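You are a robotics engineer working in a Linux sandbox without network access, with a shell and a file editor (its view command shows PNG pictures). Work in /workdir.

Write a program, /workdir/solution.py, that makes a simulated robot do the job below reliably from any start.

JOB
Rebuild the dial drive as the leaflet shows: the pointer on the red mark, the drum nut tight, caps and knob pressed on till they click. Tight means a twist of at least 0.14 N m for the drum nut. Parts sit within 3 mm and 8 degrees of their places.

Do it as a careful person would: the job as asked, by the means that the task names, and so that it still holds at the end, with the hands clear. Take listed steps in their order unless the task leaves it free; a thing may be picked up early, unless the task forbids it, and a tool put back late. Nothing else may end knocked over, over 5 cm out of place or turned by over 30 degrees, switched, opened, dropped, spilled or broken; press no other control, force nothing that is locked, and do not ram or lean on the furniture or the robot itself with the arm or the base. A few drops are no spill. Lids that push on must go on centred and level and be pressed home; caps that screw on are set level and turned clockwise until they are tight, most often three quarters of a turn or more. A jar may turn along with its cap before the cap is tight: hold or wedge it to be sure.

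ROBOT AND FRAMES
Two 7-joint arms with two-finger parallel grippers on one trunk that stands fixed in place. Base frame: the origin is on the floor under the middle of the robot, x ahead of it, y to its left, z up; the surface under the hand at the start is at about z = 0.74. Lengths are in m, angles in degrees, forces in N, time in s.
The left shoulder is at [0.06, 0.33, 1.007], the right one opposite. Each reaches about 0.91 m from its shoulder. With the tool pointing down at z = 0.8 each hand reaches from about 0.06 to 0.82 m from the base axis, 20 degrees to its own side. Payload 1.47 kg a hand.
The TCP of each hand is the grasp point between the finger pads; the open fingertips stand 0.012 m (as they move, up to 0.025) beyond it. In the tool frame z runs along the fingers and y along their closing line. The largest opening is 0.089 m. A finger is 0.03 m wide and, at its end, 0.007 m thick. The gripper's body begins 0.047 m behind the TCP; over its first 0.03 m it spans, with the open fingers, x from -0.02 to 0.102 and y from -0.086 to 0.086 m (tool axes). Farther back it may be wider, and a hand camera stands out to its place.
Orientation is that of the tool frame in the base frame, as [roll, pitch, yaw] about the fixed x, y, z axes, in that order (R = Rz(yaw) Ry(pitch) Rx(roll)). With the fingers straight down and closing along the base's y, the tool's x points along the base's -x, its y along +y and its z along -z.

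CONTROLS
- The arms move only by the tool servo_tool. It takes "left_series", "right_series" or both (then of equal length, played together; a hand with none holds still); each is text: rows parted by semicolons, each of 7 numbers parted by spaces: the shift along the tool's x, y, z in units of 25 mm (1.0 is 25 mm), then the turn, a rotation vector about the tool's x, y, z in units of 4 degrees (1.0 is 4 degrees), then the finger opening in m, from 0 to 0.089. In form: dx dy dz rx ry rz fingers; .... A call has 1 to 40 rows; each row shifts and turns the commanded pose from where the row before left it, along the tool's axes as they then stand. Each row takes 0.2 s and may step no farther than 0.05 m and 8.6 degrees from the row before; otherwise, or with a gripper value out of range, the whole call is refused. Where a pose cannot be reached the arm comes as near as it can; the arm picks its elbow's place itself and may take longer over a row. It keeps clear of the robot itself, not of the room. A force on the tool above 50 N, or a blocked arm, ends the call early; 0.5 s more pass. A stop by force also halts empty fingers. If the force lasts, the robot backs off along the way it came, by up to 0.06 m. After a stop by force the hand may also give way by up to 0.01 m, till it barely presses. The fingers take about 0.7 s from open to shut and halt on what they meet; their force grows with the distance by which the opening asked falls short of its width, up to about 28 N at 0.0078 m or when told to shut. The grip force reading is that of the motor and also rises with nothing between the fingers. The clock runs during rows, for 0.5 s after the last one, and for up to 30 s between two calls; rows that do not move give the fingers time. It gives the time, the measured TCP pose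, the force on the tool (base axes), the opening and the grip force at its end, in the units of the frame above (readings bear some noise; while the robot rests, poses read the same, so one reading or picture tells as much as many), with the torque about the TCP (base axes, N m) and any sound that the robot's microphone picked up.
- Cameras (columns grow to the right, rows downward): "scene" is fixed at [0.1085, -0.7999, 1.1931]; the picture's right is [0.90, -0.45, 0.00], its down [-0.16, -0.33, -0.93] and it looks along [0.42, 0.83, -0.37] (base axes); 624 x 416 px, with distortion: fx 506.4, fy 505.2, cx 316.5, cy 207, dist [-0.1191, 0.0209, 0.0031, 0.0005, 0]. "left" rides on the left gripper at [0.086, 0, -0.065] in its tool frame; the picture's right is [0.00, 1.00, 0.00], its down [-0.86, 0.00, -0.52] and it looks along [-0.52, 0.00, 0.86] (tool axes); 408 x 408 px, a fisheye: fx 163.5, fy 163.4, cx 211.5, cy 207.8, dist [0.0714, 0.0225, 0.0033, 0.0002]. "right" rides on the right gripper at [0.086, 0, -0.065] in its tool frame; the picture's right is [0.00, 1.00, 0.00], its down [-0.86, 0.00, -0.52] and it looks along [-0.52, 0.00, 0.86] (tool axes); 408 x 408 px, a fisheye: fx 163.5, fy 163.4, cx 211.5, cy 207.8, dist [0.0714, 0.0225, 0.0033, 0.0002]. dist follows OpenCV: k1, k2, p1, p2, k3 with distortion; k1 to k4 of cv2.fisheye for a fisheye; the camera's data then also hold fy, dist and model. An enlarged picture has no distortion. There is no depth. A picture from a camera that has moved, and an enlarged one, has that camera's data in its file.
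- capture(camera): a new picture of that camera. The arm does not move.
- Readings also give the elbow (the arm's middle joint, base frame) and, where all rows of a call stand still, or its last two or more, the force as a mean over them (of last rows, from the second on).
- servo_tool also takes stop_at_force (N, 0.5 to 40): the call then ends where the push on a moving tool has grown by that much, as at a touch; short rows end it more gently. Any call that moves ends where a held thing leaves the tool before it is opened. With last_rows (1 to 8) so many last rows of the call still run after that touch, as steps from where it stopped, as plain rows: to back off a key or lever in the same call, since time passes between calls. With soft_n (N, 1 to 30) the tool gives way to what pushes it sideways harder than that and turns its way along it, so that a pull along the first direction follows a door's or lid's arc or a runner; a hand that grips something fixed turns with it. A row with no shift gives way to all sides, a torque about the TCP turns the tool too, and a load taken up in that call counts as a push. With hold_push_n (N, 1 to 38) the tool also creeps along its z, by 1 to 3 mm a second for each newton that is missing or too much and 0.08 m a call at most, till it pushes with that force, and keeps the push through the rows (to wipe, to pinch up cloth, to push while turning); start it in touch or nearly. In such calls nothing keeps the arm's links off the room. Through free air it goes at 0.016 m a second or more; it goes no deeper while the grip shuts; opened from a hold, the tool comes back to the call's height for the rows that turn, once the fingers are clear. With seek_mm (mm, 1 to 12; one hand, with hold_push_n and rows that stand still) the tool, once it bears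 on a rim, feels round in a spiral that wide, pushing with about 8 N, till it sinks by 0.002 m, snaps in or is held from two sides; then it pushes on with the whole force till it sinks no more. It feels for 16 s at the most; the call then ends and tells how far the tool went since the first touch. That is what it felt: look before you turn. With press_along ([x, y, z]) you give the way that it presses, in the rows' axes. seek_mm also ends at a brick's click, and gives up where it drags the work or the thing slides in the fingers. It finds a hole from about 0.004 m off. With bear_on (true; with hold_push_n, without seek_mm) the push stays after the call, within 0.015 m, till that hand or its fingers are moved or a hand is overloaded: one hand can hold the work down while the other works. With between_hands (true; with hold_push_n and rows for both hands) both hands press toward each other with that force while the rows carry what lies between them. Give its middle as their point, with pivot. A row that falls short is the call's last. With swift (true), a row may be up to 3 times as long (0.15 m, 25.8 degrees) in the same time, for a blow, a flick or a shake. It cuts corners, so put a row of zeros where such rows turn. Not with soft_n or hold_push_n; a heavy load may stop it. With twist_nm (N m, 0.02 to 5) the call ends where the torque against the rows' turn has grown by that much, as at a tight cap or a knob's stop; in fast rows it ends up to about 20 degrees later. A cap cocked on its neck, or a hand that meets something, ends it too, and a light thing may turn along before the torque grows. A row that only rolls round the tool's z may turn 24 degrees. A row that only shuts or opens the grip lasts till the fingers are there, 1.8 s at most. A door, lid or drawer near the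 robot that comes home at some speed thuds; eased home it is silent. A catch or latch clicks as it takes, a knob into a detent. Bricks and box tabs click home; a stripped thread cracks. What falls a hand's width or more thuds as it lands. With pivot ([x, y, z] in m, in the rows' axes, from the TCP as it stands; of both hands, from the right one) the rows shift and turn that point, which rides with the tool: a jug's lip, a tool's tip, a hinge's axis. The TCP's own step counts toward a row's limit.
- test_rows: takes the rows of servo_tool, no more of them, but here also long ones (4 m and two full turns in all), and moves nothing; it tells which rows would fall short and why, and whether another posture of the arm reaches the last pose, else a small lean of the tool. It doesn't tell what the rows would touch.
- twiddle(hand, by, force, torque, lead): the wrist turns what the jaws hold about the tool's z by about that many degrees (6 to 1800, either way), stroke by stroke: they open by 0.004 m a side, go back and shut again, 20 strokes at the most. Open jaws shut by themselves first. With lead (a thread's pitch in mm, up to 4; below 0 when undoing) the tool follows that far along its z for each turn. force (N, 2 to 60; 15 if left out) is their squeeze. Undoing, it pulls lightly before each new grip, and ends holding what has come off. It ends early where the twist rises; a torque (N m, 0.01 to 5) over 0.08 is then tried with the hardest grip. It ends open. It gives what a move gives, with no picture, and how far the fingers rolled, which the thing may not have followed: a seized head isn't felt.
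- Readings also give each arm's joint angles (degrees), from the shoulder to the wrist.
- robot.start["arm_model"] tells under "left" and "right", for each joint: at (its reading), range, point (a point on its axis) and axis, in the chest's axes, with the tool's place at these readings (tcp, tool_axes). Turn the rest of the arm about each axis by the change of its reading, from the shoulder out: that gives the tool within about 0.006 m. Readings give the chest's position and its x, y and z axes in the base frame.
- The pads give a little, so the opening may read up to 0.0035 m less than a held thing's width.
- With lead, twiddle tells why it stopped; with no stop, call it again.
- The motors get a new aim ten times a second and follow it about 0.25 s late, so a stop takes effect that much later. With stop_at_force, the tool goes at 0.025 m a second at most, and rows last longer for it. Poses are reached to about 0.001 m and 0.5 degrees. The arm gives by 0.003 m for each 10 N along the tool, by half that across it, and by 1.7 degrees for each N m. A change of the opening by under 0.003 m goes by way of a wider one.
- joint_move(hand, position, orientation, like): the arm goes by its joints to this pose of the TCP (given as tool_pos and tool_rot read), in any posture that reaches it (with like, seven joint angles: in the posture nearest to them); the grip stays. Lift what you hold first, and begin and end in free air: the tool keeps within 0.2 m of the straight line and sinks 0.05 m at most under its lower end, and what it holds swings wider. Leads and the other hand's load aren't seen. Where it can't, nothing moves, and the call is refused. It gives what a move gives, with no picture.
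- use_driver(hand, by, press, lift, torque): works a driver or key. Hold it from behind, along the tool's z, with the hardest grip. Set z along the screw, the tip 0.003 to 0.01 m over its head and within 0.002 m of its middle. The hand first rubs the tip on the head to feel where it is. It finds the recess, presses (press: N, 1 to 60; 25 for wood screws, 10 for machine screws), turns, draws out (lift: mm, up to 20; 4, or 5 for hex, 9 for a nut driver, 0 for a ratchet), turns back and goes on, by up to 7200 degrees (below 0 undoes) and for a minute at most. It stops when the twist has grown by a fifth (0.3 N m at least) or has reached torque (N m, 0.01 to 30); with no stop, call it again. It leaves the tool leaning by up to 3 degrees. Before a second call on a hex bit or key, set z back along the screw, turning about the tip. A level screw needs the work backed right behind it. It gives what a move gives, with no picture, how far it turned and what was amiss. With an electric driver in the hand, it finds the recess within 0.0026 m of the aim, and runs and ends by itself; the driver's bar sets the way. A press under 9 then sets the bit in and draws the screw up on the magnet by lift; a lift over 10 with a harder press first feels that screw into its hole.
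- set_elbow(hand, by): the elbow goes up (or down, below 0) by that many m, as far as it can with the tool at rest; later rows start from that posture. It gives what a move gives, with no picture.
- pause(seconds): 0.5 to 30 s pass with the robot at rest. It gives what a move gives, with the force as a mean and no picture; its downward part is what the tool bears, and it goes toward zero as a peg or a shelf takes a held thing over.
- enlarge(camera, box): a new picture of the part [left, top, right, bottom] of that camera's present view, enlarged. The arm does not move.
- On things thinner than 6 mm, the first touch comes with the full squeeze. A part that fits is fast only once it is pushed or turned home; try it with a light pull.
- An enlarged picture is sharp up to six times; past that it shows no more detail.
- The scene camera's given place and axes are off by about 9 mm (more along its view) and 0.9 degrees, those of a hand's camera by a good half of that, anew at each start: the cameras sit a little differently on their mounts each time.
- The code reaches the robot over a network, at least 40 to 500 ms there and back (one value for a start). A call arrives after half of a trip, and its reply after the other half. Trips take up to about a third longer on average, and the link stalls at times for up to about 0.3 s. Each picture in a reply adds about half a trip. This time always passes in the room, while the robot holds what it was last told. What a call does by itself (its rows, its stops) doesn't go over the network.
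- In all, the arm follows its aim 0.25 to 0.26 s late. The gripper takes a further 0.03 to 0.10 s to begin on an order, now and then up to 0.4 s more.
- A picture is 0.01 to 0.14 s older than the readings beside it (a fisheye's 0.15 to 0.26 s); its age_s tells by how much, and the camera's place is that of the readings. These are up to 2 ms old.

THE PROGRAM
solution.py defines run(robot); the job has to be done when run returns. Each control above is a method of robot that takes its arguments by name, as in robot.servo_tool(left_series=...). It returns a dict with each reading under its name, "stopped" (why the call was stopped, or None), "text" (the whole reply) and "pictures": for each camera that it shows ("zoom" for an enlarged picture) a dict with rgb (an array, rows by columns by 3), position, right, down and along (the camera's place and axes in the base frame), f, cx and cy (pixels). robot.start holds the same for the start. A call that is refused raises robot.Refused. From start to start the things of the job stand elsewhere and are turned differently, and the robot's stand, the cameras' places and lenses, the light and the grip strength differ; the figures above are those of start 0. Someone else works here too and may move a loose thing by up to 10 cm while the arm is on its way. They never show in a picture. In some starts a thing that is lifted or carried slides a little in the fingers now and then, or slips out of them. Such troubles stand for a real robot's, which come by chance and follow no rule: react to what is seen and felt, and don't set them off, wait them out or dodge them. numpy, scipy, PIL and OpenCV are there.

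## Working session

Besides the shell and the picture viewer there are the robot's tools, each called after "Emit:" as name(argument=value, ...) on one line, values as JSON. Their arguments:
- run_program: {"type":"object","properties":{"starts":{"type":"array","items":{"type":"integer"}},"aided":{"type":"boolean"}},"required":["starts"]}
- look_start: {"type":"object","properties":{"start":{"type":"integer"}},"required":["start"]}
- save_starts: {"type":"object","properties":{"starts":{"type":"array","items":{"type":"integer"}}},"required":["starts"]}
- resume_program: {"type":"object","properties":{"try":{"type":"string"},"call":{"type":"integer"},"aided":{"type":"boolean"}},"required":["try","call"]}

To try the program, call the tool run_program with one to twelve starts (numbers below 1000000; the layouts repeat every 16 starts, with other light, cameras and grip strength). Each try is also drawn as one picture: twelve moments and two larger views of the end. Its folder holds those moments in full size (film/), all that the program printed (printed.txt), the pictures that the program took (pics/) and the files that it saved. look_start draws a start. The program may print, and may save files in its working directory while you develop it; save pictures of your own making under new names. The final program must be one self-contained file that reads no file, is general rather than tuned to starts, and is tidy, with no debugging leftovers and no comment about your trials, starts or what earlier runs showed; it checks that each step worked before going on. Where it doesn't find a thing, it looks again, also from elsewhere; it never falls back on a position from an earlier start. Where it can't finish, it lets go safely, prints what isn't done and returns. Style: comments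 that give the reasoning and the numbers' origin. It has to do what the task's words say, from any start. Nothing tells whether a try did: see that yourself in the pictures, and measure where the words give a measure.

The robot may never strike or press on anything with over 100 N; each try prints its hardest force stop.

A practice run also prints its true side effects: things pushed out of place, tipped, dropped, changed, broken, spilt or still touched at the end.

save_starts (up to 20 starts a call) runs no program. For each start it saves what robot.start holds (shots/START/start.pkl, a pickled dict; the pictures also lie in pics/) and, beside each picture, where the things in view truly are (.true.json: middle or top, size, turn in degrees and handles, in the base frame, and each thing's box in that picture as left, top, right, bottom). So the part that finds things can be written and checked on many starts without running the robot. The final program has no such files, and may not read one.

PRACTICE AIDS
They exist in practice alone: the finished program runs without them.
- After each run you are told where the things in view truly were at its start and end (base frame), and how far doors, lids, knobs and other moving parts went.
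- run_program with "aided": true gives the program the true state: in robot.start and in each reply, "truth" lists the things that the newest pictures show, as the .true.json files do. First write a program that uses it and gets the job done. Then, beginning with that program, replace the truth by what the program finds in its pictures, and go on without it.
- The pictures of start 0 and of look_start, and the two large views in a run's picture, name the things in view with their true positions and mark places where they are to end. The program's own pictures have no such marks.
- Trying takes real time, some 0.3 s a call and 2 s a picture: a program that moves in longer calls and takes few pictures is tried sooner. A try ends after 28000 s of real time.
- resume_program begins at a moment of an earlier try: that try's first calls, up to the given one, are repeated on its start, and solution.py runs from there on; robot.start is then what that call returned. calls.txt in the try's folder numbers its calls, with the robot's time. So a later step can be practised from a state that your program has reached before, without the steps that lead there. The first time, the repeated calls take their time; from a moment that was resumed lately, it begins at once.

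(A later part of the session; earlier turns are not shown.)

Emit:
run_program(starts=[38,40,45,44], aided=true)

```text
start 38: the program ran to its end; ended at 4202 s after 1724 calls; force stops 0; side effects: none; picture: runs/025_start38/film.png
truly, at the start (base frame, m): dial drive chassis middle [0.52, -0.009, 0.781], turned -92.0 degrees; nylon pulley middle [0.414, -0.031, 0.755], turned -104.0 degrees; nylon pulley middle [0.319, -0.078, 0.755], turned -136.0 degrees; nylon pulley middle [0.617, 0.255, 0.755], turned -141.0 degrees; cord drum middle [0.384, -0.226, 0.761], turned -101.0 degrees; zinc flywheel middle [0.56, -0.191, 0.758], turned 174.0 degrees; orange pointer middle [0.323, 0.005, 0.759], turned -164.0 degrees; red axle cap middle [0.354, 0.197, 0.757], turned 162.0 degrees; red axle cap middle [0.641, 0.103, 0.757], turned 118.0 degrees; red axle cap middle [0.503, 0.229, 0.757], turned 107.0 degrees; drum nut middle [0.388, -0.134, 0.757], turned 94.0 degrees; black drive knob middle [0.617, -0.022, 0.761], turned -105.0 degrees; blue t-shirt middle [0.523, 0.438, 0.788]; wash basket middle [0.5, 0.43, 0.765], turned 180.0 degrees; green job board middle [0.484, -0.008, 0.745], turned -92.0 degrees; yellow duster middle [0.784, 0.393, 0.758]
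truly, at the end (base frame, m): dial drive chassis middle [0.52, -0.009, 0.781], turned -92.0 degrees; nylon pulley middle [0.51, -0.017, 0.781], turned -58.0 degrees; nylon pulley middle [0.558, -0.123, 0.781], turned 42.0 degrees; nylon pulley middle [0.567, 0.101, 0.781], turned -126.0 degrees; cord drum middle [0.503, 0.053, 0.787], turned -145.0 degrees; zinc flywheel middle [0.491, -0.08, 0.782], turned -166.0 degrees; orange pointer middle [0.556, 0.045, 0.782], turned -93.0 degrees; red axle cap middle [0.528, -0.008, 0.777], turned 116.0 degrees; red axle cap middle [0.558, -0.123, 0.792], turned 70.0 degrees; red axle cap middle [0.567, 0.101, 0.792], turned 95.0 degrees; drum nut middle [0.388, -0.134, 0.757], turned 94.0 degrees; black drive knob middle [0.492, -0.089, 0.806], turned -112.0 degrees; green job board middle [0.484, -0.008, 0.745], turned -92.0 degrees; screening can middle [0.47, -0.69, 0.796], turned -90.0 degrees; folded blue t-shirt middle [0.484, -0.464, 0.769], turned -89.0 degrees; screening can middle [0.47, -0.76, 0.796], turned -90.0 degrees
cap: the cap is not where it was; looking again
cap: no grip on the cap holds up at a closer look; looking again
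cap: the cap is not where it was; looking again
cap: no grip on the cap holds up at a closer look; looking again
knob: the knob is not where it was; looking again
knob: the knob is not where it was; looking again
EXC SystemExit('limit')

start 40: the program crashed; ended at 4206 s after 1608 calls; force stops 0; side effects: none; picture: runs/025_start40/film.png
truly, at the start (base frame, m): dial drive chassis middle [0.571, -0.015, 0.781], turned -90.0 degrees; nylon pulley middle [0.507, 0.257, 0.755], turned 120.0 degrees; nylon pulley middle [0.599, 0.229, 0.755], turned -8.0 degrees; nylon pulley middle [0.396, -0.049, 0.755], turned -92.0 degrees; cord drum middle [0.684, -0.16, 0.761], turned -164.0 degrees; zinc flywheel middle [0.35, -0.161, 0.753], turned 67.0 degrees; orange pointer middle [0.454, 0.018, 0.759], turned -2.0 degrees; red axle cap middle [0.493, -0.237, 0.757], turned 51.0 degrees; red axle cap middle [0.666, 0.018, 0.757], turned -97.0 degrees; drum nut middle [0.566, -0.186, 0.757], turned 157.0 degrees; black drive knob middle [0.474, -0.164, 0.761], turned 136.0 degrees; green job board middle [0.535, -0.015, 0.745], turned -90.0 degrees; blue t-shirt middle [0.572, 0.438, 0.788]; wash basket middle [0.55, 0.43, 0.765], turned -180.0 degrees
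truly, at the end (base frame, m): dial drive chassis middle [0.571, -0.015, 0.781], turned -90.0 degrees; nylon pulley middle [0.614, 0.097, 0.781], turned -77.0 degrees; nylon pulley middle [0.614, -0.127, 0.781], turned 74.0 degrees; nylon pulley middle [0.562, -0.023, 0.781], turned -24.0 degrees; cord drum middle [0.684, -0.16, 0.761], turned -164.0 degrees; zinc flywheel middle [0.349, -0.161, 0.753], turned 67.0 degrees; orange pointer middle [0.7, 0.017, 0.753], turned -83.0 degrees; red axle cap middle [0.614, 0.097, 0.792], turned 108.0 degrees; red axle cap middle [0.614, -0.127, 0.792], turned -180.0 degrees; red axle cap middle [0.455, -0.047, 0.757], turned -94.0 degrees; drum nut middle [0.566, -0.186, 0.757], turned 157.0 degrees; black drive knob middle [0.474, -0.164, 0.761], turned 136.0 degrees; green job board middle [0.535, -0.015, 0.745], turned -90.0 degrees; folded blue t-shirt middle [0.534, -0.464, 0.769], turned -89.0 degrees; folded blue t-shirt middle [0.551, -0.459, 0.749], turned -91.0 degrees; blue t-shirt middle [0.573, 0.438, 0.787]
to bring the pointer to its seat; looking again
EXC SystemExit('limit')
Traceback (most recent call last):
  File "solution.py", line 1976, in wrapped
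    try: body(Spy(robot))
         ~~~~^^^^^^^^^^^^
  File "solution.py", line 1892, in run
    fitter.rebuild()
    ~~~~~~~~~~~~~~^^
  File "solution.py", line 2051, in rebuild
    for step in steps_of_leaflet(s.bench.chassis): s.do(step)
                                                   ~~~~^^^^^^
  File "solution.py", line 2042, in do
    try: _do(s,step,MODE=='drop' or step[0] is not PULLEY); say('RESULT',step[0].name,'ok','%.0fs'%(CLOCK[0]-t0),len(TROUBLES)-N0[0])
         ~~~^^^^^^^^^^^^^^^^^^^^^^^^^^^^^^^^^^^^^^^^^^^^^^
  File "solution.py", line 1936, in g
    try: r=f(s,*a,**k)
           ~^^^^^^^^^^
  File "solution.py", line 1830, in do
    self.free_hands()
    ~~~~~~~~~~~~~~~^^
  File "solution.py", line 1936, in g
    try: r=f(s,*a,**k)
           ~^^^^^^^^^^
  File "solution.py", line 1822, in free_hands
    arm.line(shift(z=0.03) @ arm.aim, 0.01)
    ~~~~~~~~^^^^^^^^^^^^^^^^^^^^^^^^^^^^^^^
  File "solution.py", line 227, in line
    return self.play(self.path(self.aim, goal, step), hold, **options)
           ~~~~~~~~~^^^^^^^^^^^^^^^^^^^^^^^^^^^^^^^^^^^^^^^^^^^^^^^^^^
  File "solution.py", line 212, in play
    self.note(self.robot.servo_tool(**{self.side + "_series": text}, **options))
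              ~~~~~~~~~~~~~~~~~~~~~^^^^^^^^^^^^^^^^^^^^^^^^^^^^^^^^^^^^^^^^^^^^
  File "solution.py", line 1915, in g
    if CLOCK[0]>LIMIT or len(TROUBLES)>MAXT: raise SystemExit('limit')
                                             ^^^^^^^^^^^^^^^^^^^^^^^^^
SystemExit: limit

During handling of the above exception, another exception occurred:

Traceback (most recent call last):
  File "solution.py", line 1982, in run
    def run(robot): wrapped(_run,robot)
                    ~~~~~~~^^^^^^^^^^^^
  File "solution.py", line 1977, in wrapped
    except BaseException as e: say('EXC',traceback.format_exc()); print('EXC',repr(e))
                                                                  ~~~~~^^^^^^^^^^^^^^^
  File "solution.py", line 2007, in print
    if N0[0] is not None and len(TROUBLES)-N0[0]>3: raise Skip()
                                                    ^^^^^^^^^^^^
<run_path>.Skip

start 45: the program ran to its end; ended at 3084 s after 1492 calls; force stops 0; side effects: none; picture: runs/025_start45/film.png
truly, at the start (base frame, m): dial drive chassis middle [0.571, -0.065, 0.781], turned -90.0 degrees; nylon pulley middle [0.411, 0.047, 0.755], turned -177.0 degrees; nylon pulley middle [0.453, 0.17, 0.755], turned 105.0 degrees; nylon pulley middle [0.63, 0.119, 0.755], turned 59.0 degrees; cord drum middle [0.682, -0.225, 0.761], turned -107.0 degrees; zinc flywheel middle [0.675, 0.01, 0.758], turned 105.0 degrees; orange pointer middle [0.344, -0.244, 0.757], turned 90.0 degrees; red axle cap middle [0.397, -0.156, 0.757], turned 153.0 degrees; red axle cap middle [0.672, 0.078, 0.757], turned -169.0 degrees; red axle cap middle [0.579, 0.11, 0.757], turned 124.0 degrees; drum nut middle [0.545, -0.231, 0.757], turned -87.0 degrees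; black drive knob middle [0.671, -0.137, 0.761], turned 156.0 degrees; green job board middle [0.535, -0.065, 0.745], turned -90.0 degrees; folded blue t-shirt middle [0.534, -0.514, 0.769], turned -89.0 degrees; blue t-shirt middle [0.572, 0.388, 0.788]
truly, at the end (base frame, m): dial drive chassis middle [0.571, -0.065, 0.781], turned -90.0 degrees; nylon pulley middle [0.614, -0.177, 0.781], turned -160.0 degrees; nylon pulley middle [0.614, 0.047, 0.781], turned 133.0 degrees; nylon pulley middle [0.562, -0.073, 0.781], turned 64.0 degrees; cord drum middle [0.552, -0.003, 0.787], turned -29.0 degrees; zinc flywheel middle [0.546, -0.137, 0.782], turned 53.0 degrees; orange pointer middle [0.605, -0.008, 0.782], turned -90.0 degrees; red axle cap middle [0.614, -0.177, 0.792], turned -83.0 degrees; red axle cap middle [0.562, -0.073, 0.792], turned 168.0 degrees; red axle cap middle [0.614, 0.047, 0.792], turned 125.0 degrees; drum nut middle [0.596, 0.009, 0.777], turned -92.0 degrees; black drive knob middle [0.546, -0.137, 0.799], turned -167.0 degrees; folded blue t-shirt middle [0.534, -0.514, 0.769], turned -89.0 degrees; screening can middle [0.52, -0.74, 0.796], turned -90.0 degrees; folded blue t-shirt middle [0.551, -0.509, 0.749], turned -91.0 degrees; screening can middle [0.52, -0.81, 0.796], turned -90.0 degrees
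nut: the fingers find no way to bring the nut to its seat; looking again
nut: the fingers find no way to bring the nut to its seat; looking again
nut: the fingers find no way to bring the nut to its seat; looking again
nut: the fingers find no way to bring the nut to its seat; looking again

start 44: the program ran to its end; ended at 4202 s after 1582 calls; force stops 0; side effects: none; picture: runs/025_start44/film.png
truly, at the start (base frame, m): dial drive chassis middle [0.68, -0.018, 0.781], turned 76.0 degrees; nylon pulley middle [0.47, 0.218, 0.755], turned -15.0 degrees; nylon pulley middle [0.609, 0.193, 0.755], turned -136.0 degrees; nylon pulley middle [0.448, 0.161, 0.755], turned 125.0 degrees; cord drum middle [0.643, -0.219, 0.761], turned 75.0 degrees; zinc flywheel middle [0.399, -0.052, 0.753], turned -134.0 degrees; orange pointer middle [0.475, -0.097, 0.759], turned 61.0 degrees; red axle cap middle [0.528, -0.145, 0.757], turned -56.0 degrees; red axle cap middle [0.529, 0.019, 0.757], turned -41.0 degrees; red axle cap middle [0.547, -0.024, 0.757], turned -68.0 degrees; drum nut middle [0.432, 0.082, 0.757], turned -20.0 degrees; black drive knob middle [0.544, -0.228, 0.761], turned 72.0 degrees; folded blue t-shirt middle [0.584, -0.464, 0.769], turned -89.0 degrees; green job board middle [0.585, -0.015, 0.745], turned -90.0 degrees; folded blue t-shirt middle [0.601, -0.459, 0.749], turned -91.0 degrees
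truly, at the end (base frame, m): dial drive chassis middle [0.68, -0.018, 0.781], turned 75.0 degrees; nylon pulley middle [0.667, 0.101, 0.781], turned 138.0 degrees; nylon pulley middle [0.691, -0.013, 0.781], turned -143.0 degrees; nylon pulley middle [0.61, -0.116, 0.781], turned 122.0 degrees; cord drum middle [0.643, -0.219, 0.761], turned 75.0 degrees; zinc flywheel middle [0.399, -0.052, 0.753], turned -134.0 degrees; orange pointer middle [0.501, -0.044, 0.759], turned 61.0 degrees; red axle cap middle [0.691, -0.013, 0.792], turned -60.0 degrees; red axle cap middle [0.667, 0.101, 0.792], turned -10.0 degrees; red axle cap middle [0.611, -0.116, 0.792], turned -40.0 degrees; drum nut middle [0.432, 0.082, 0.757], turned -20.0 degrees; black drive knob middle [0.544, -0.228, 0.761], turned 72.0 degrees; blue t-shirt middle [0.622, 0.438, 0.788]; wash basket middle [0.6, 0.43, 0.765], turned -180.0 degrees; yellow duster middle [0.884, 0.394, 0.758]; dial drive leaflet middle [0.928, 0.073, 0.873], turned -90.0 degrees
cap: the fingers find no way to bring the cap to its seat; looking again
cap: the cap slipped out of the fingers; looking again
cap: no grip on the cap holds up at a closer look; looking again
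cap: no grip on the cap holds up at a closer look; looking again
cap: no grip on the cap holds up at a closer look; looking again
EXC SystemExit('limit')
```

```bash
cd /workdir; for f in runs/025*/log.txt; do echo $f; grep -h "SCRAMB\|scramble\|RESULT\|END\|PRINT" $f | cut -c1-170 ; done
```

```text
runs/025_start38/log.txt
 190.7 SCRAMBLED pulley [([119.0, 28.0, 4.0], 180)]
 405.2 RESULT pulley ok 214s 0
 428.8 SCRAMBLED pulley [([-7.0, -18.0, 7.0], 16), ([112.0, 43.0, 10.0], 180)]
 612.8 RESULT pulley ok 184s 0
 646.8 SCRAMBLED pulley [([-148.0, 78.0, -16.0], 0)]
 821.2 RESULT pulley ok 174s 0
 860.3 SCRAMBLED cap [([126.0, 103.0, -14.0], 0)]
1001.9 RESULT cap ok 142s 0
1037.7 SCRAMBLED cap [([-2.0, 8.0, 6.0], 87), ([112.0, 43.0, 21.0], 0)]
1361.4 PRINT cap: the cap is not where it was; looking again
1709.0 PRINT cap: no grip on the cap holds up at a closer look; looking again
1886.1 PRINT cap: the cap is not where it was; looking again
2195.6 PRINT cap: no grip on the cap holds up at a closer look; looking again
2195.6 RESULT cap FAILED Skip()
2402.1 scramble failed Trouble('no grip on the cap holds up at a closer look')
2579.4 RESULT cap ok 177s 0
2610.8 SCRAMBLED pointer [([-60.0, 33.0, 11.0], 0)]
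2688.6 RESULT pointer ok 78s 0
2728.9 SCRAMBLED flywheel [([67.0, -38.0, 24.0], 57)]
3102.4 RESULT flywheel ok 374s 0
3134.9 SCRAMBLED drum [([-81.0, -9.0, 30.0], 57)]
3372.9 RESULT drum ok 238s 0
3398.2 SCRAMBLED knob [([81.0, -24.0, 35.0], 34)]
3637.2 PRINT knob: the knob is not where it was; looking again
3836.5 PRINT knob: the knob is not where it was; looking again
    try: _do(s,step,MODE=='drop' or step[0] is not PULLEY); say('RESULT',step[0].name,'ok','%.0fs'%(CLOCK[0]-t0),len(TROUBLES)-N0[0])
4201.8 PRINT EXC SystemExit('limit')
4201.8 END cpu 1847 rss 561
runs/025_start40/log.txt
 274.4 SCRAMBLED pulley [([155.0, 30.0, -8.0], 90)]
 756.1 RESULT pulley ok 482s 0
 782.3 SCRAMBLED pulley [([35.0, -8.0, 4.0], 180), ([112.0, 43.0, 10.0], 0)]
1047.1 RESULT pulley ok 265s 0
1083.6 SCRAMBLED pulley [([-97.0, 24.0, 4.0], 180)]
1314.6 RESULT pulley ok 231s 0
1345.5 SCRAMBLED cap [([104.0, 71.0, -14.0], 0)]
1532.0 RESULT cap ok 186s 0
1567.1 SCRAMBLED cap [([112.0, 43.0, 21.0], 0), ([25.0, -26.0, 6.0], 87)]
1795.5 PRINT cap: the cap is not where it was; looking again
2389.3 PRINT cap: a finger met something beside the cap; looking again
3397.2 RESULT cap FAILED GiveUp('the cap could not be fitted')
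3451.7 scramble failed Trouble('the right arm was halted (stopped in row 4 (right hand): the held thing left the tool; the commanded pose is now the measured one)')
3637.2 RESULT cap ok 186s 0
3671.7 SCRAMBLED pointer [([-32.0, 129.0, -18.0], 116)]
3823.0 PRINT pointer: the fingers find no way to bring the pointer to its seat; looking again
3994.5 PRINT pointer: the fingers find no way to bring the pointer to its seat; looking again
4186.3 PRINT pointer: the fingers find no way to bring the pointer to its seat; looking again
    try: _do(s,step,MODE=='drop' or step[0] is not PULLEY); say('RESULT',step[0].name,'ok','%.0fs'%(CLOCK[0]-t0),len(TROUBLES)-N0[0])
4205.5 PRINT EXC SystemExit('limit')
runs/025_start44/log.txt
 211.1 SCRAMBLED pulley [([-144.0, 47.0, -17.0], 0)]
 390.9 RESULT pulley ok 180s 0
 438.9 SCRAMBLED pulley [([-26.0, -37.0, 3.0], 180)]
 639.2 RESULT pulley ok 200s 0
 669.6 SCRAMBLED pulley [([149.0, 93.0, -9.0], 90), ([8.0, -9.0, 9.0], 180)]
 963.0 RESULT pulley ok 293s 0
 998.4 SCRAMBLED cap [([-108.0, 34.0, 20.0], 0), ([-39.0, 128.0, -15.0], 0)]
1427.1 PRINT cap: the fingers find no way to bring the cap to its seat; looking again
1959.3 PRINT cap: the cap slipped out of the fingers; looking again
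2343.5 RESULT cap ok 1345s 2
2375.7 scramble failed Trouble('the right arm was halted (stopped in row 23 (right hand): the held thing left the tool; the commanded pose is now the measured one)')
2694.9 RESULT cap ok 319s 0
2729.1 SCRAMBLED cap [([8.0, -9.0, 20.0], 0), ([37.0, 81.0, -15.0], 87)]
3024.3 PRINT cap: no grip on the cap holds up at a closer look; looking again
3347.6 PRINT cap: no grip on the cap holds up at a closer look; looking again
3681.8 PRINT cap: no grip on the cap holds up at a closer look; looking again
4122.0 RESULT cap ok 1393s 3
4168.6 SCRAMBLED pointer []
    try: _do(s,step,MODE=='drop' or step[0] is not PULLEY); say('RESULT',step[0].name,'ok','%.0fs'%(CLOCK[0]-t0),len(TROUBLES)-N0[0])
4201.7 PRINT EXC SystemExit('limit')
4201.7 END cpu 2173 rss 536
runs/025_start45/log.txt
 226.2 SCRAMBLED pulley [([118.0, 25.0, 4.0], 180)]
 428.8 RESULT pulley ok 203s 0
 466.5 SCRAMBLED pulley [([111.0, 43.0, 10.0], 180), ([27.0, 7.0, 4.0], 180)]
 648.1 RESULT pulley ok 182s 0
 675.5 SCRAMBLED pulley [([-195.0, 62.0, -16.0], 0)]
 860.6 RESULT pulley ok 185s 0
 892.9 SCRAMBLED cap [([121.0, 16.0, 6.0], 0)]
1080.2 RESULT cap ok 187s 0
1112.8 SCRAMBLED cap [([112.0, 43.0, 21.0], 0), ([15.0, -57.0, 6.0], 0)]
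1295.8 RESULT cap ok 183s 0
1319.6 SCRAMBLED cap [([-106.0, -4.0, 6.0], 0)]
1503.3 RESULT cap ok 184s 0
1536.9 scramble failed OutOfReach('the left arm did not get to [ 0.33 -0.24  0.81]')
1800.9 RESULT pointer ok 264s 0
1828.8 SCRAMBLED flywheel [([69.0, -45.0, 21.0], 44)]
1974.3 RESULT flywheel ok 146s 0
2000.1 SCRAMBLED drum [([-26.0, -33.0, 13.0], 6)]
2197.3 RESULT drum ok 197s 0
2221.0 SCRAMBLED knob [([118.0, -7.0, 16.0], 90)]
2618.4 RESULT knob ok 397s 0
2643.8 SCRAMBLED nut [([-73.0, 22.0, 6.0], 180)]
2738.4 PRINT nut: the fingers find no way to bring the nut to its seat; looking again
2848.2 PRINT nut: the fingers find no way to bring the nut to its seat; looking again
2955.7 PRINT nut: the fingers find no way to bring the nut to its seat; looking again
3064.7 PRINT nut: the fingers find no way to bring the nut to its seat; looking again
3064.7 RESULT nut FAILED Skip()
3084.1 END cpu 1165 rss 524
```

```bash
cd /workdir; ls; ls dev dev/src; wc -l dev/src/*.py; cat dev/build.sh
```

```text
__pycache__
dev
pics
runs
shots
solution.py
start0
tt.py
dev:
M.pkl
ba.pkl
ba2.pkl
boards.pkl
build.sh
cal.pkl
chk.py
ctx.sh
d_b.py
d_common.py
d_data.py
d_drop.py
d_log.py
d_phys.py
d_reach.py
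d_survey.py
d_torque.py
e40.py
ed.py
geo.py
lib.py
lib0.py
mont.py
o0.txt
o1.txt
off.py
posts.pkl
sol_020.py
span.sh
src
t1.py
t10.py
t11.py
t12.py
t13.py
t14.py
t15.py
t16.py
t17.py
t18.py
t19.py
t2.py
t20.py
t21.py
t22.py
t23.py
t24.py
t25.py
t26.py
t27.py
t28.py
t29.py
t2lib.py
t3.py
t30.py
t31.py
t32.py
t33.py
t34.py
t35.py
t36.py
t37.py
t38.py
t39.py
t4.py
t41.py
t42.py
t43.py
t44.py
t45.py
t46.py
t5.py
t6.py
t7.py
t8.py
t9.py

dev/src:
10_core.py
20_arm.py
25_shapes.py
30_view.py
40_chassis.py
50_parts.py
60_bench.py
70_plan.py
80_job.py
  117 dev/src/10_core.py
  196 dev/src/20_arm.py
  112 dev/src/25_shapes.py
  130 dev/src/30_view.py
  188 dev/src/40_chassis.py
  190 dev/src/50_parts.py
  177 dev/src/60_bench.py
  195 dev/src/70_plan.py
  593 dev/src/80_job.py
 1898 total
#!/bin/bash
# build.sh [driver]: concatenates src (and a dev driver that overrides run)
cd /workdir/dev; cat src/*.py > lib.py; cat lib.py "$@" > ../solution.py; python3 -m py_compile ../solution.py
```

```bash
cd /workdir; cat dev/src/10_core.py dev/src/20_arm.py
```

```text
import collections
import contextlib
import functools
import itertools
import math

import cv2
import numpy as np
from numpy.lib.stride_tricks import sliding_window_view
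from scipy.ndimage import binary_erosion, gaussian_filter, maximum_filter
from scipy.optimize import least_squares
from scipy.spatial.transform import Rotation

MM = 0.001
UP = np.array([0.0, 0.0, 1.0])


class Trouble(Exception):
    """A move did not work out, but another try may; the message says which and how."""


class OutOfReach(Trouble):
    """The arm cannot get there, though nothing is in its way."""


class GiveUp(Exception):
    """The job cannot go on."""


# ---------------------------------------------------------------- frames (4 x 4 matrices)

def shift(x=0.0, y=0.0, z=0.0):
    frame = np.eye(4)
    frame[:3, 3] = x, y, z
    return frame


def turn(axis, degrees):
    frame = np.eye(4)
    frame[:3, :3] = Rotation.from_rotvec(np.radians(degrees) * np.asarray(axis, float)).as_matrix()
    return frame


def turn_x(degrees):
    return turn((1, 0, 0), degrees)


def turn_y(degrees):
    return turn((0, 1, 0), degrees)


def turn_z(degrees):
    return turn((0, 0, 1), degrees)


def nudge(six):
    """The frame of a shift (m) and a rotation vector (rad)."""
    frame = shift(*six[:3])
    frame[:3, :3] = cv2.Rodrigues(np.asarray(six[3:], float))[0]
    return frame


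def inv(frame):
    out = np.eye(4)
    out[:3, :3] = frame[:3, :3].T
    out[:3, 3] = -frame[:3, 3] @ frame[:3, :3]
    return out


def pointing(direction):
    """A frame whose z runs along the direction."""
    return turn_z(heading(direction)) @ turn_y(math.degrees(math.acos(np.clip(unit(direction)[2], -1, 1))))


def apply(frame, points):
    return np.asarray(points) @ frame[:3, :3].T + frame[:3, 3]


def rotvec(frame):
    return Rotation.from_matrix(frame[:3, :3]).as_rotvec()


def between(a, b, share):
    """The frame that lies this share of the way from a to b."""
    out = a @ nudge(np.r_[0, 0, 0, share * rotvec(inv(a) @ b)])
    out[:3, 3] = (1 - share) * a[:3, 3] + share * b[:3, 3]
    return out


def apart(a, b):
    """Distance (m) and angle (degrees) between two frames."""
    return np.linalg.norm(a[:3, 3] - b[:3, 3]), np.degrees(np.linalg.norm(rotvec(inv(a) @ b)))


def alike(frames, frame, distance, angle):
    """Which of the frames lie within this distance and angle of the one."""
    near = np.linalg.norm(frames[:, :3, 3] - frame[:3, 3], axis=1) < distance
    return near & ((frames[:, :3, :3] * frame[:3, :3]).sum((1, 2)) > 1 + 2 * math.cos(math.radians(angle)))


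def heading(vector):
    return math.degrees(math.atan2(vector[1], vector[0]))


def tilt(frame):
    """Degrees between the frame's z and straight up."""
    return math.degrees(math.acos(np.clip(frame[2, 2], -1, 1)))


def wrap(degrees):
    return (degrees + 180) % 360 - 180


def unit(vectors):
    return vectors / (np.linalg.norm(vectors, axis=-1, keepdims=True) + 1e-12)


# ---------------------------------------------------------------- the arms

OPEN = 0.089
FINGERS_DOWN = turn_y(180)
# The hand camera in the tool frame, as the robot's description gives it.
CAMERA = shift(0.086, 0, -0.065) @ turn_y(-31.1) @ turn_z(90)


def fingertip(gap):
    """How far the fingertips stand beyond the TCP.  The fingers swing on 55 mm links; touching the
    board gave 12.3 mm when open, 21.2 mm at a gap of 60 mm and 25.4 mm at 20 mm."""
    return math.sqrt(0.055 ** 2 - (gap / 2 - 0.009) ** 2) - 0.0297


def hand_frame(point, yaw, lean=0.0):
    """Fingers down at this point.  At yaw 0 the camera is on the robot's side of the fingers; a
    positive lean points the fingers away from the camera's side."""
    return shift(*point) @ turn_z(yaw) @ turn_y(-lean) @ FINGERS_DOWN


class Arm:
    def __init__(self, robot, side):
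        self.robot, self.side = robot, side
        self.sign = 1 if side == "left" else -1
        self.shoulder = np.add(robot.start["chest position"], robot.start["arm_model"][side]["point"][0])
        self.mount = np.eye(4)  # from the camera's given place to its true one
        self.gap_asked = OPEN
        self.load, self.width = None, 0.0  # what the fingers hold, as a Thing in the tool frame, and its width
        self.heard = ""
        self.unreached = []  # hand frames that it could not take after all
        self.note(robot.start)
        self.aim = self.pose  # rows count from the commanded pose, so it is tracked here

    def note(self, reply):
        self.reply = reply
        self.pose = shift(*reply[self.side + "_tool_pos"])
        self.pose[:3, :3] = Rotation.from_euler("xyz", reply[self.side + "_tool_rot"], degrees=True).as_matrix()
        self.gap = reply[self.side + "_finger_gap"]
        self.joints = reply[self.side + "_joint angles"]
        self.force = np.array(reply[self.side + "_wrist_force"])
        self.heard += str(reply.get("heard") or "")
        self.at_rest = False
        return reply

    def held(self):
        return Thing(self.load.shape, self.pose @ self.load.pose)

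    def bearing(self, point):
        return heading(np.asarray(point)[:2] - self.shoulder[:2])

    def yaw_for(self, point, roll):
        return self.bearing(point) + self.sign * roll

    def posture(self, frames):
        """With the elbow up: the wrist's place, its distance from the shoulder, its roll (0 where the camera
        points back at the arm) and its bend.  From the arm model: the upper arm is 0.295 m long, the forearm
        0.354 m, and the wrist lies 0.247 m behind the TCP and 0.076 m off the tool's axis."""
        origin, axes, elbow = frames[..., :3, 3], frames[..., :3, :3], self.shoulder + 0.2 * UP
        for _ in range(3):
            side = unit(np.einsum("...i,...ij->...j", elbow - origin, axes) * (1, 1, 0))
            wrist = origin + np.einsum("...ij,...j->...i", axes, 0.076 * side - 0.247 * UP)
            stretch = np.linalg.norm(wrist - self.shoulder, axis=-1, keepdims=True)
            way = (wrist - self.shoulder) / stretch
            along = (0.295 ** 2 - 0.354 ** 2 + stretch ** 2) / (2 * stretch)
            rise = np.sqrt(np.maximum(0.295 ** 2 - along ** 2, 0))
            elbow = self.shoulder + along * way + rise * unit(UP - way * way[..., 2:])
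        roll = self.sign * np.degrees(np.arctan2(side[..., 1], side[..., 0])) % 360
        bend = np.degrees(np.arccos(np.clip((unit(wrist - elbow) * axes[..., 2]).sum(-1), -1, 1)))
        return wrist, stretch[..., 0], roll, bend

    def strain(self, frames):
        """How awkward the hand frames are for this arm; infinite where it cannot take them.  The roll's end
        stops lie at 5 and 355 degrees, and a straight arm or wrist cannot move every way."""
        _, stretch, roll, bend = self.posture(frames)
        possible = (abs(stretch - 0.44) < 0.193) & (abs(roll - 170) < 150) & (abs(bend - 90) < 62)
        for frame in self.unreached:
            possible &= ~alike(frames, frame, 0.06, 35)
        # Reaching far across the chest, the arm has to dodge the robot itself.
        x, y, _ = (frames[:, :3, 3] - self.shoulder).T
        across = -self.sign * np.degrees(np.arctan2(y, x))
        cost = (np.maximum(stretch - 0.58, 0) / 0.04) ** 2 + abs(roll - 50) / 300 + np.maximum(across - 52, 0) / 4
        return np.where(possible, cost, np.inf)

    def play(self, frames, hold=0, **options):
        """Run one row for each frame and `hold` still rows.  A move that feels its way returns why it was stopped,
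        or None; for any other a stop means that it has hit something or lost its load."""
        frames = list(frames)
        frames += [frames[-1] if frames else self.aim] * hold
        for first in range(0, len(frames), 40):
            rows, chunk = [], frames[first:first + 40]
            for before, after in zip([self.aim] + chunk, chunk):
                step = inv(before) @ after
                rows.append([*step[:3, 3] / 0.025, *np.degrees(rotvec(step)) / 4, self.gap_asked])
            text = ";".join(" ".join(f"{value:.5f}" for value in row) for row in rows)
            self.note(self.robot.servo_tool(**{self.side + "_series": text}, **options))
            self.aim = chunk[-1]
            if self.reply["stopped"]:
                self.aim = self.pose
                if not options:
                    raise Trouble(f"the {self.side} arm was halted ({self.reply['stopped']})")
                break
        return self.reply["stopped"]

    def path(self, start, goal, step):
        distance, angle = apart(start, goal)
        count = max(1, math.ceil(distance / step), math.ceil(angle / 8))
        return [between(start, goal, (k + 1) / count) for k in range(count)]

    def line(self, goal, step=0.02, hold=0, **options):
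        return self.play(self.path(self.aim, goal, step), hold, **options)

    def swing(self, start, goal, step):
        """A straight path on which the wrist rolls the way that has no end stop in it.  The fingers' slant
        changes apart from the roll: far out it is only the slant that brings a point within reach."""
        def slanted(point, slant):
            axis = np.cross(slant, UP)
            angle = math.degrees(math.atan2(np.linalg.norm(axis), -slant[2]))
            return shift(*point) @ turn_z(self.bearing(point)) @ turn(unit(axis), angle)

        ends = []
        for frame, roll in ((start, self.joints[6] + 180), (goal, self.posture(goal)[2])):
            slant = frame[:3, 2] @ turn_z(self.bearing(frame[:3, 3]))[:3, :3]
            yaw = heading((inv(slanted(frame[:3, 3], slant)) @ frame)[:3, 1]) - 90
            ends.append(np.r_[frame[:3, 3], slant, roll + wrap(self.sign * yaw - roll)])
        for count in itertools.count(max(1, math.ceil(apart(start, goal)[0] / step))):
            frames = [slanted(row[:3], row[3:6]) @ turn_z(self.sign * row[6]) @ FINGERS_DOWN
                      for row in np.linspace(*ends, count + 1)]
            if all(apart(a, b)[1] < 8.2 for a, b in zip(frames, frames[1:])):
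                return frames[1:]

    def travel(self, goal, height):
        """Straight up to the height, across, and straight down to the goal."""
        lifted = shift(z=max(0.0, height - self.aim[2, 3])) @ self.aim
        above = shift(z=max(0.0, height - goal[2, 3])) @ goal
        # The arm lags and cuts corners, so it waits a row at each of them.
        frames = self.path(self.aim, lifted, 0.03) + [lifted] if lifted[2, 3] > self.aim[2, 3] + MM else []
        frames += self.swing(lifted, above, 0.04)
        if above[2, 3] > goal[2, 3] + MM:
            frames += [above] + self.path(above, goal, 0.02)
        self.play(frames, hold=1)
        if apart(self.pose, goal)[0] > 3 * MM:
            self.rest()
        distance, angle = apart(self.pose, goal)
        if distance > 8 * MM or angle > 4:
            self.aim = self.pose
            raise OutOfReach(f"the {self.side} arm did not get to {goal[:3, 3].round(3)}")

    def home_in(self, goal, within=0.4 * MM):
        """The joints stick by about 0.6 mm at the tool, so correct by the reading until the tool is at the goal."""
        for _ in range(5):
            distance, angle = apart(self.pose, goal)
            if distance < within and angle < 0.5:
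                break
            self.aim = self.pose
            self.line(goal if distance > 1.5 * MM else between(self.pose, goal, 0.8), 0.01, hold=1)
        self.aim = self.pose

    def fingers(self, gap):
        self.gap_asked = float(np.clip(gap, 0, OPEN))
        self.play([], hold=2)

    def rest(self):
        """A picture is up to 0.26 s older than its pose, so the arm has to have come to rest first."""
        if not self.at_rest:
            self.note(self.robot.pause(seconds=0.6))
            self.at_rest = True

    def reset_posture(self, goal):
        """Go by the joints to the plain elbow-up posture, which is far from all joint limits."""
        like = [-self.sign * self.bearing(goal[:3, 3]), -10, 0, 125, 0, 65, float(self.posture(goal)[2]) - 180]
        angles = Rotation.from_matrix(goal[:3, :3]).as_euler("xyz", degrees=True)
        self.note(self.robot.joint_move(hand=self.side, position=goal[:3, 3].tolist(),
                                        orientation=angles.tolist(), like=like))
        self.aim = goal if apart(goal, self.pose)[0] < 3 * MM else self.pose

    def look(self, point, radius):
        """An enlarged picture of the ball of this radius round the point."""
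        self.rest()
        lens = self.robot.start["pictures"][self.side]
        x, y, z = apply(inv(self.pose @ CAMERA @ self.mount), point)
        off_axis = math.atan2(math.hypot(x, y), z)
        bent = off_axis * (1 + sum(k * off_axis ** (2 * n + 2) for n, k in enumerate(lens["dist"])))
        middle = np.array([lens["cx"], lens["cy"]]) + lens["f"] * bent * unit(np.array([x, y]))
        # A sixth of the picture is the most that an enlargement resolves.
        size = min(lens["rgb"].shape[:2])
        half = int(np.clip(lens["f"] * math.atan(radius / math.hypot(x, y, z)), size / 12, size / 4))
        u, v = np.clip(middle, half, size - half).astype(int).tolist()
        reply = self.robot.enlarge(camera=self.side, box=[u - half, v - half, u + half, v + half])
        return View(reply["pictures"]["zoom"], self)

    def frames_to_see(self, point, distance, roll, lean):
        """Hand frames that put the point in the middle of the picture, tipped ever more toward the shoulder."""
        frame = hand_frame((0, 0, 0), self.sign * roll, lean) @ shift(*-apply(CAMERA, (0, 0, distance)))
        return np.array([shift(*point) @ turn_z(self.bearing(point)) @ turn_y(-tip) @ frame for tip in range(0, 36, 5)])
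```

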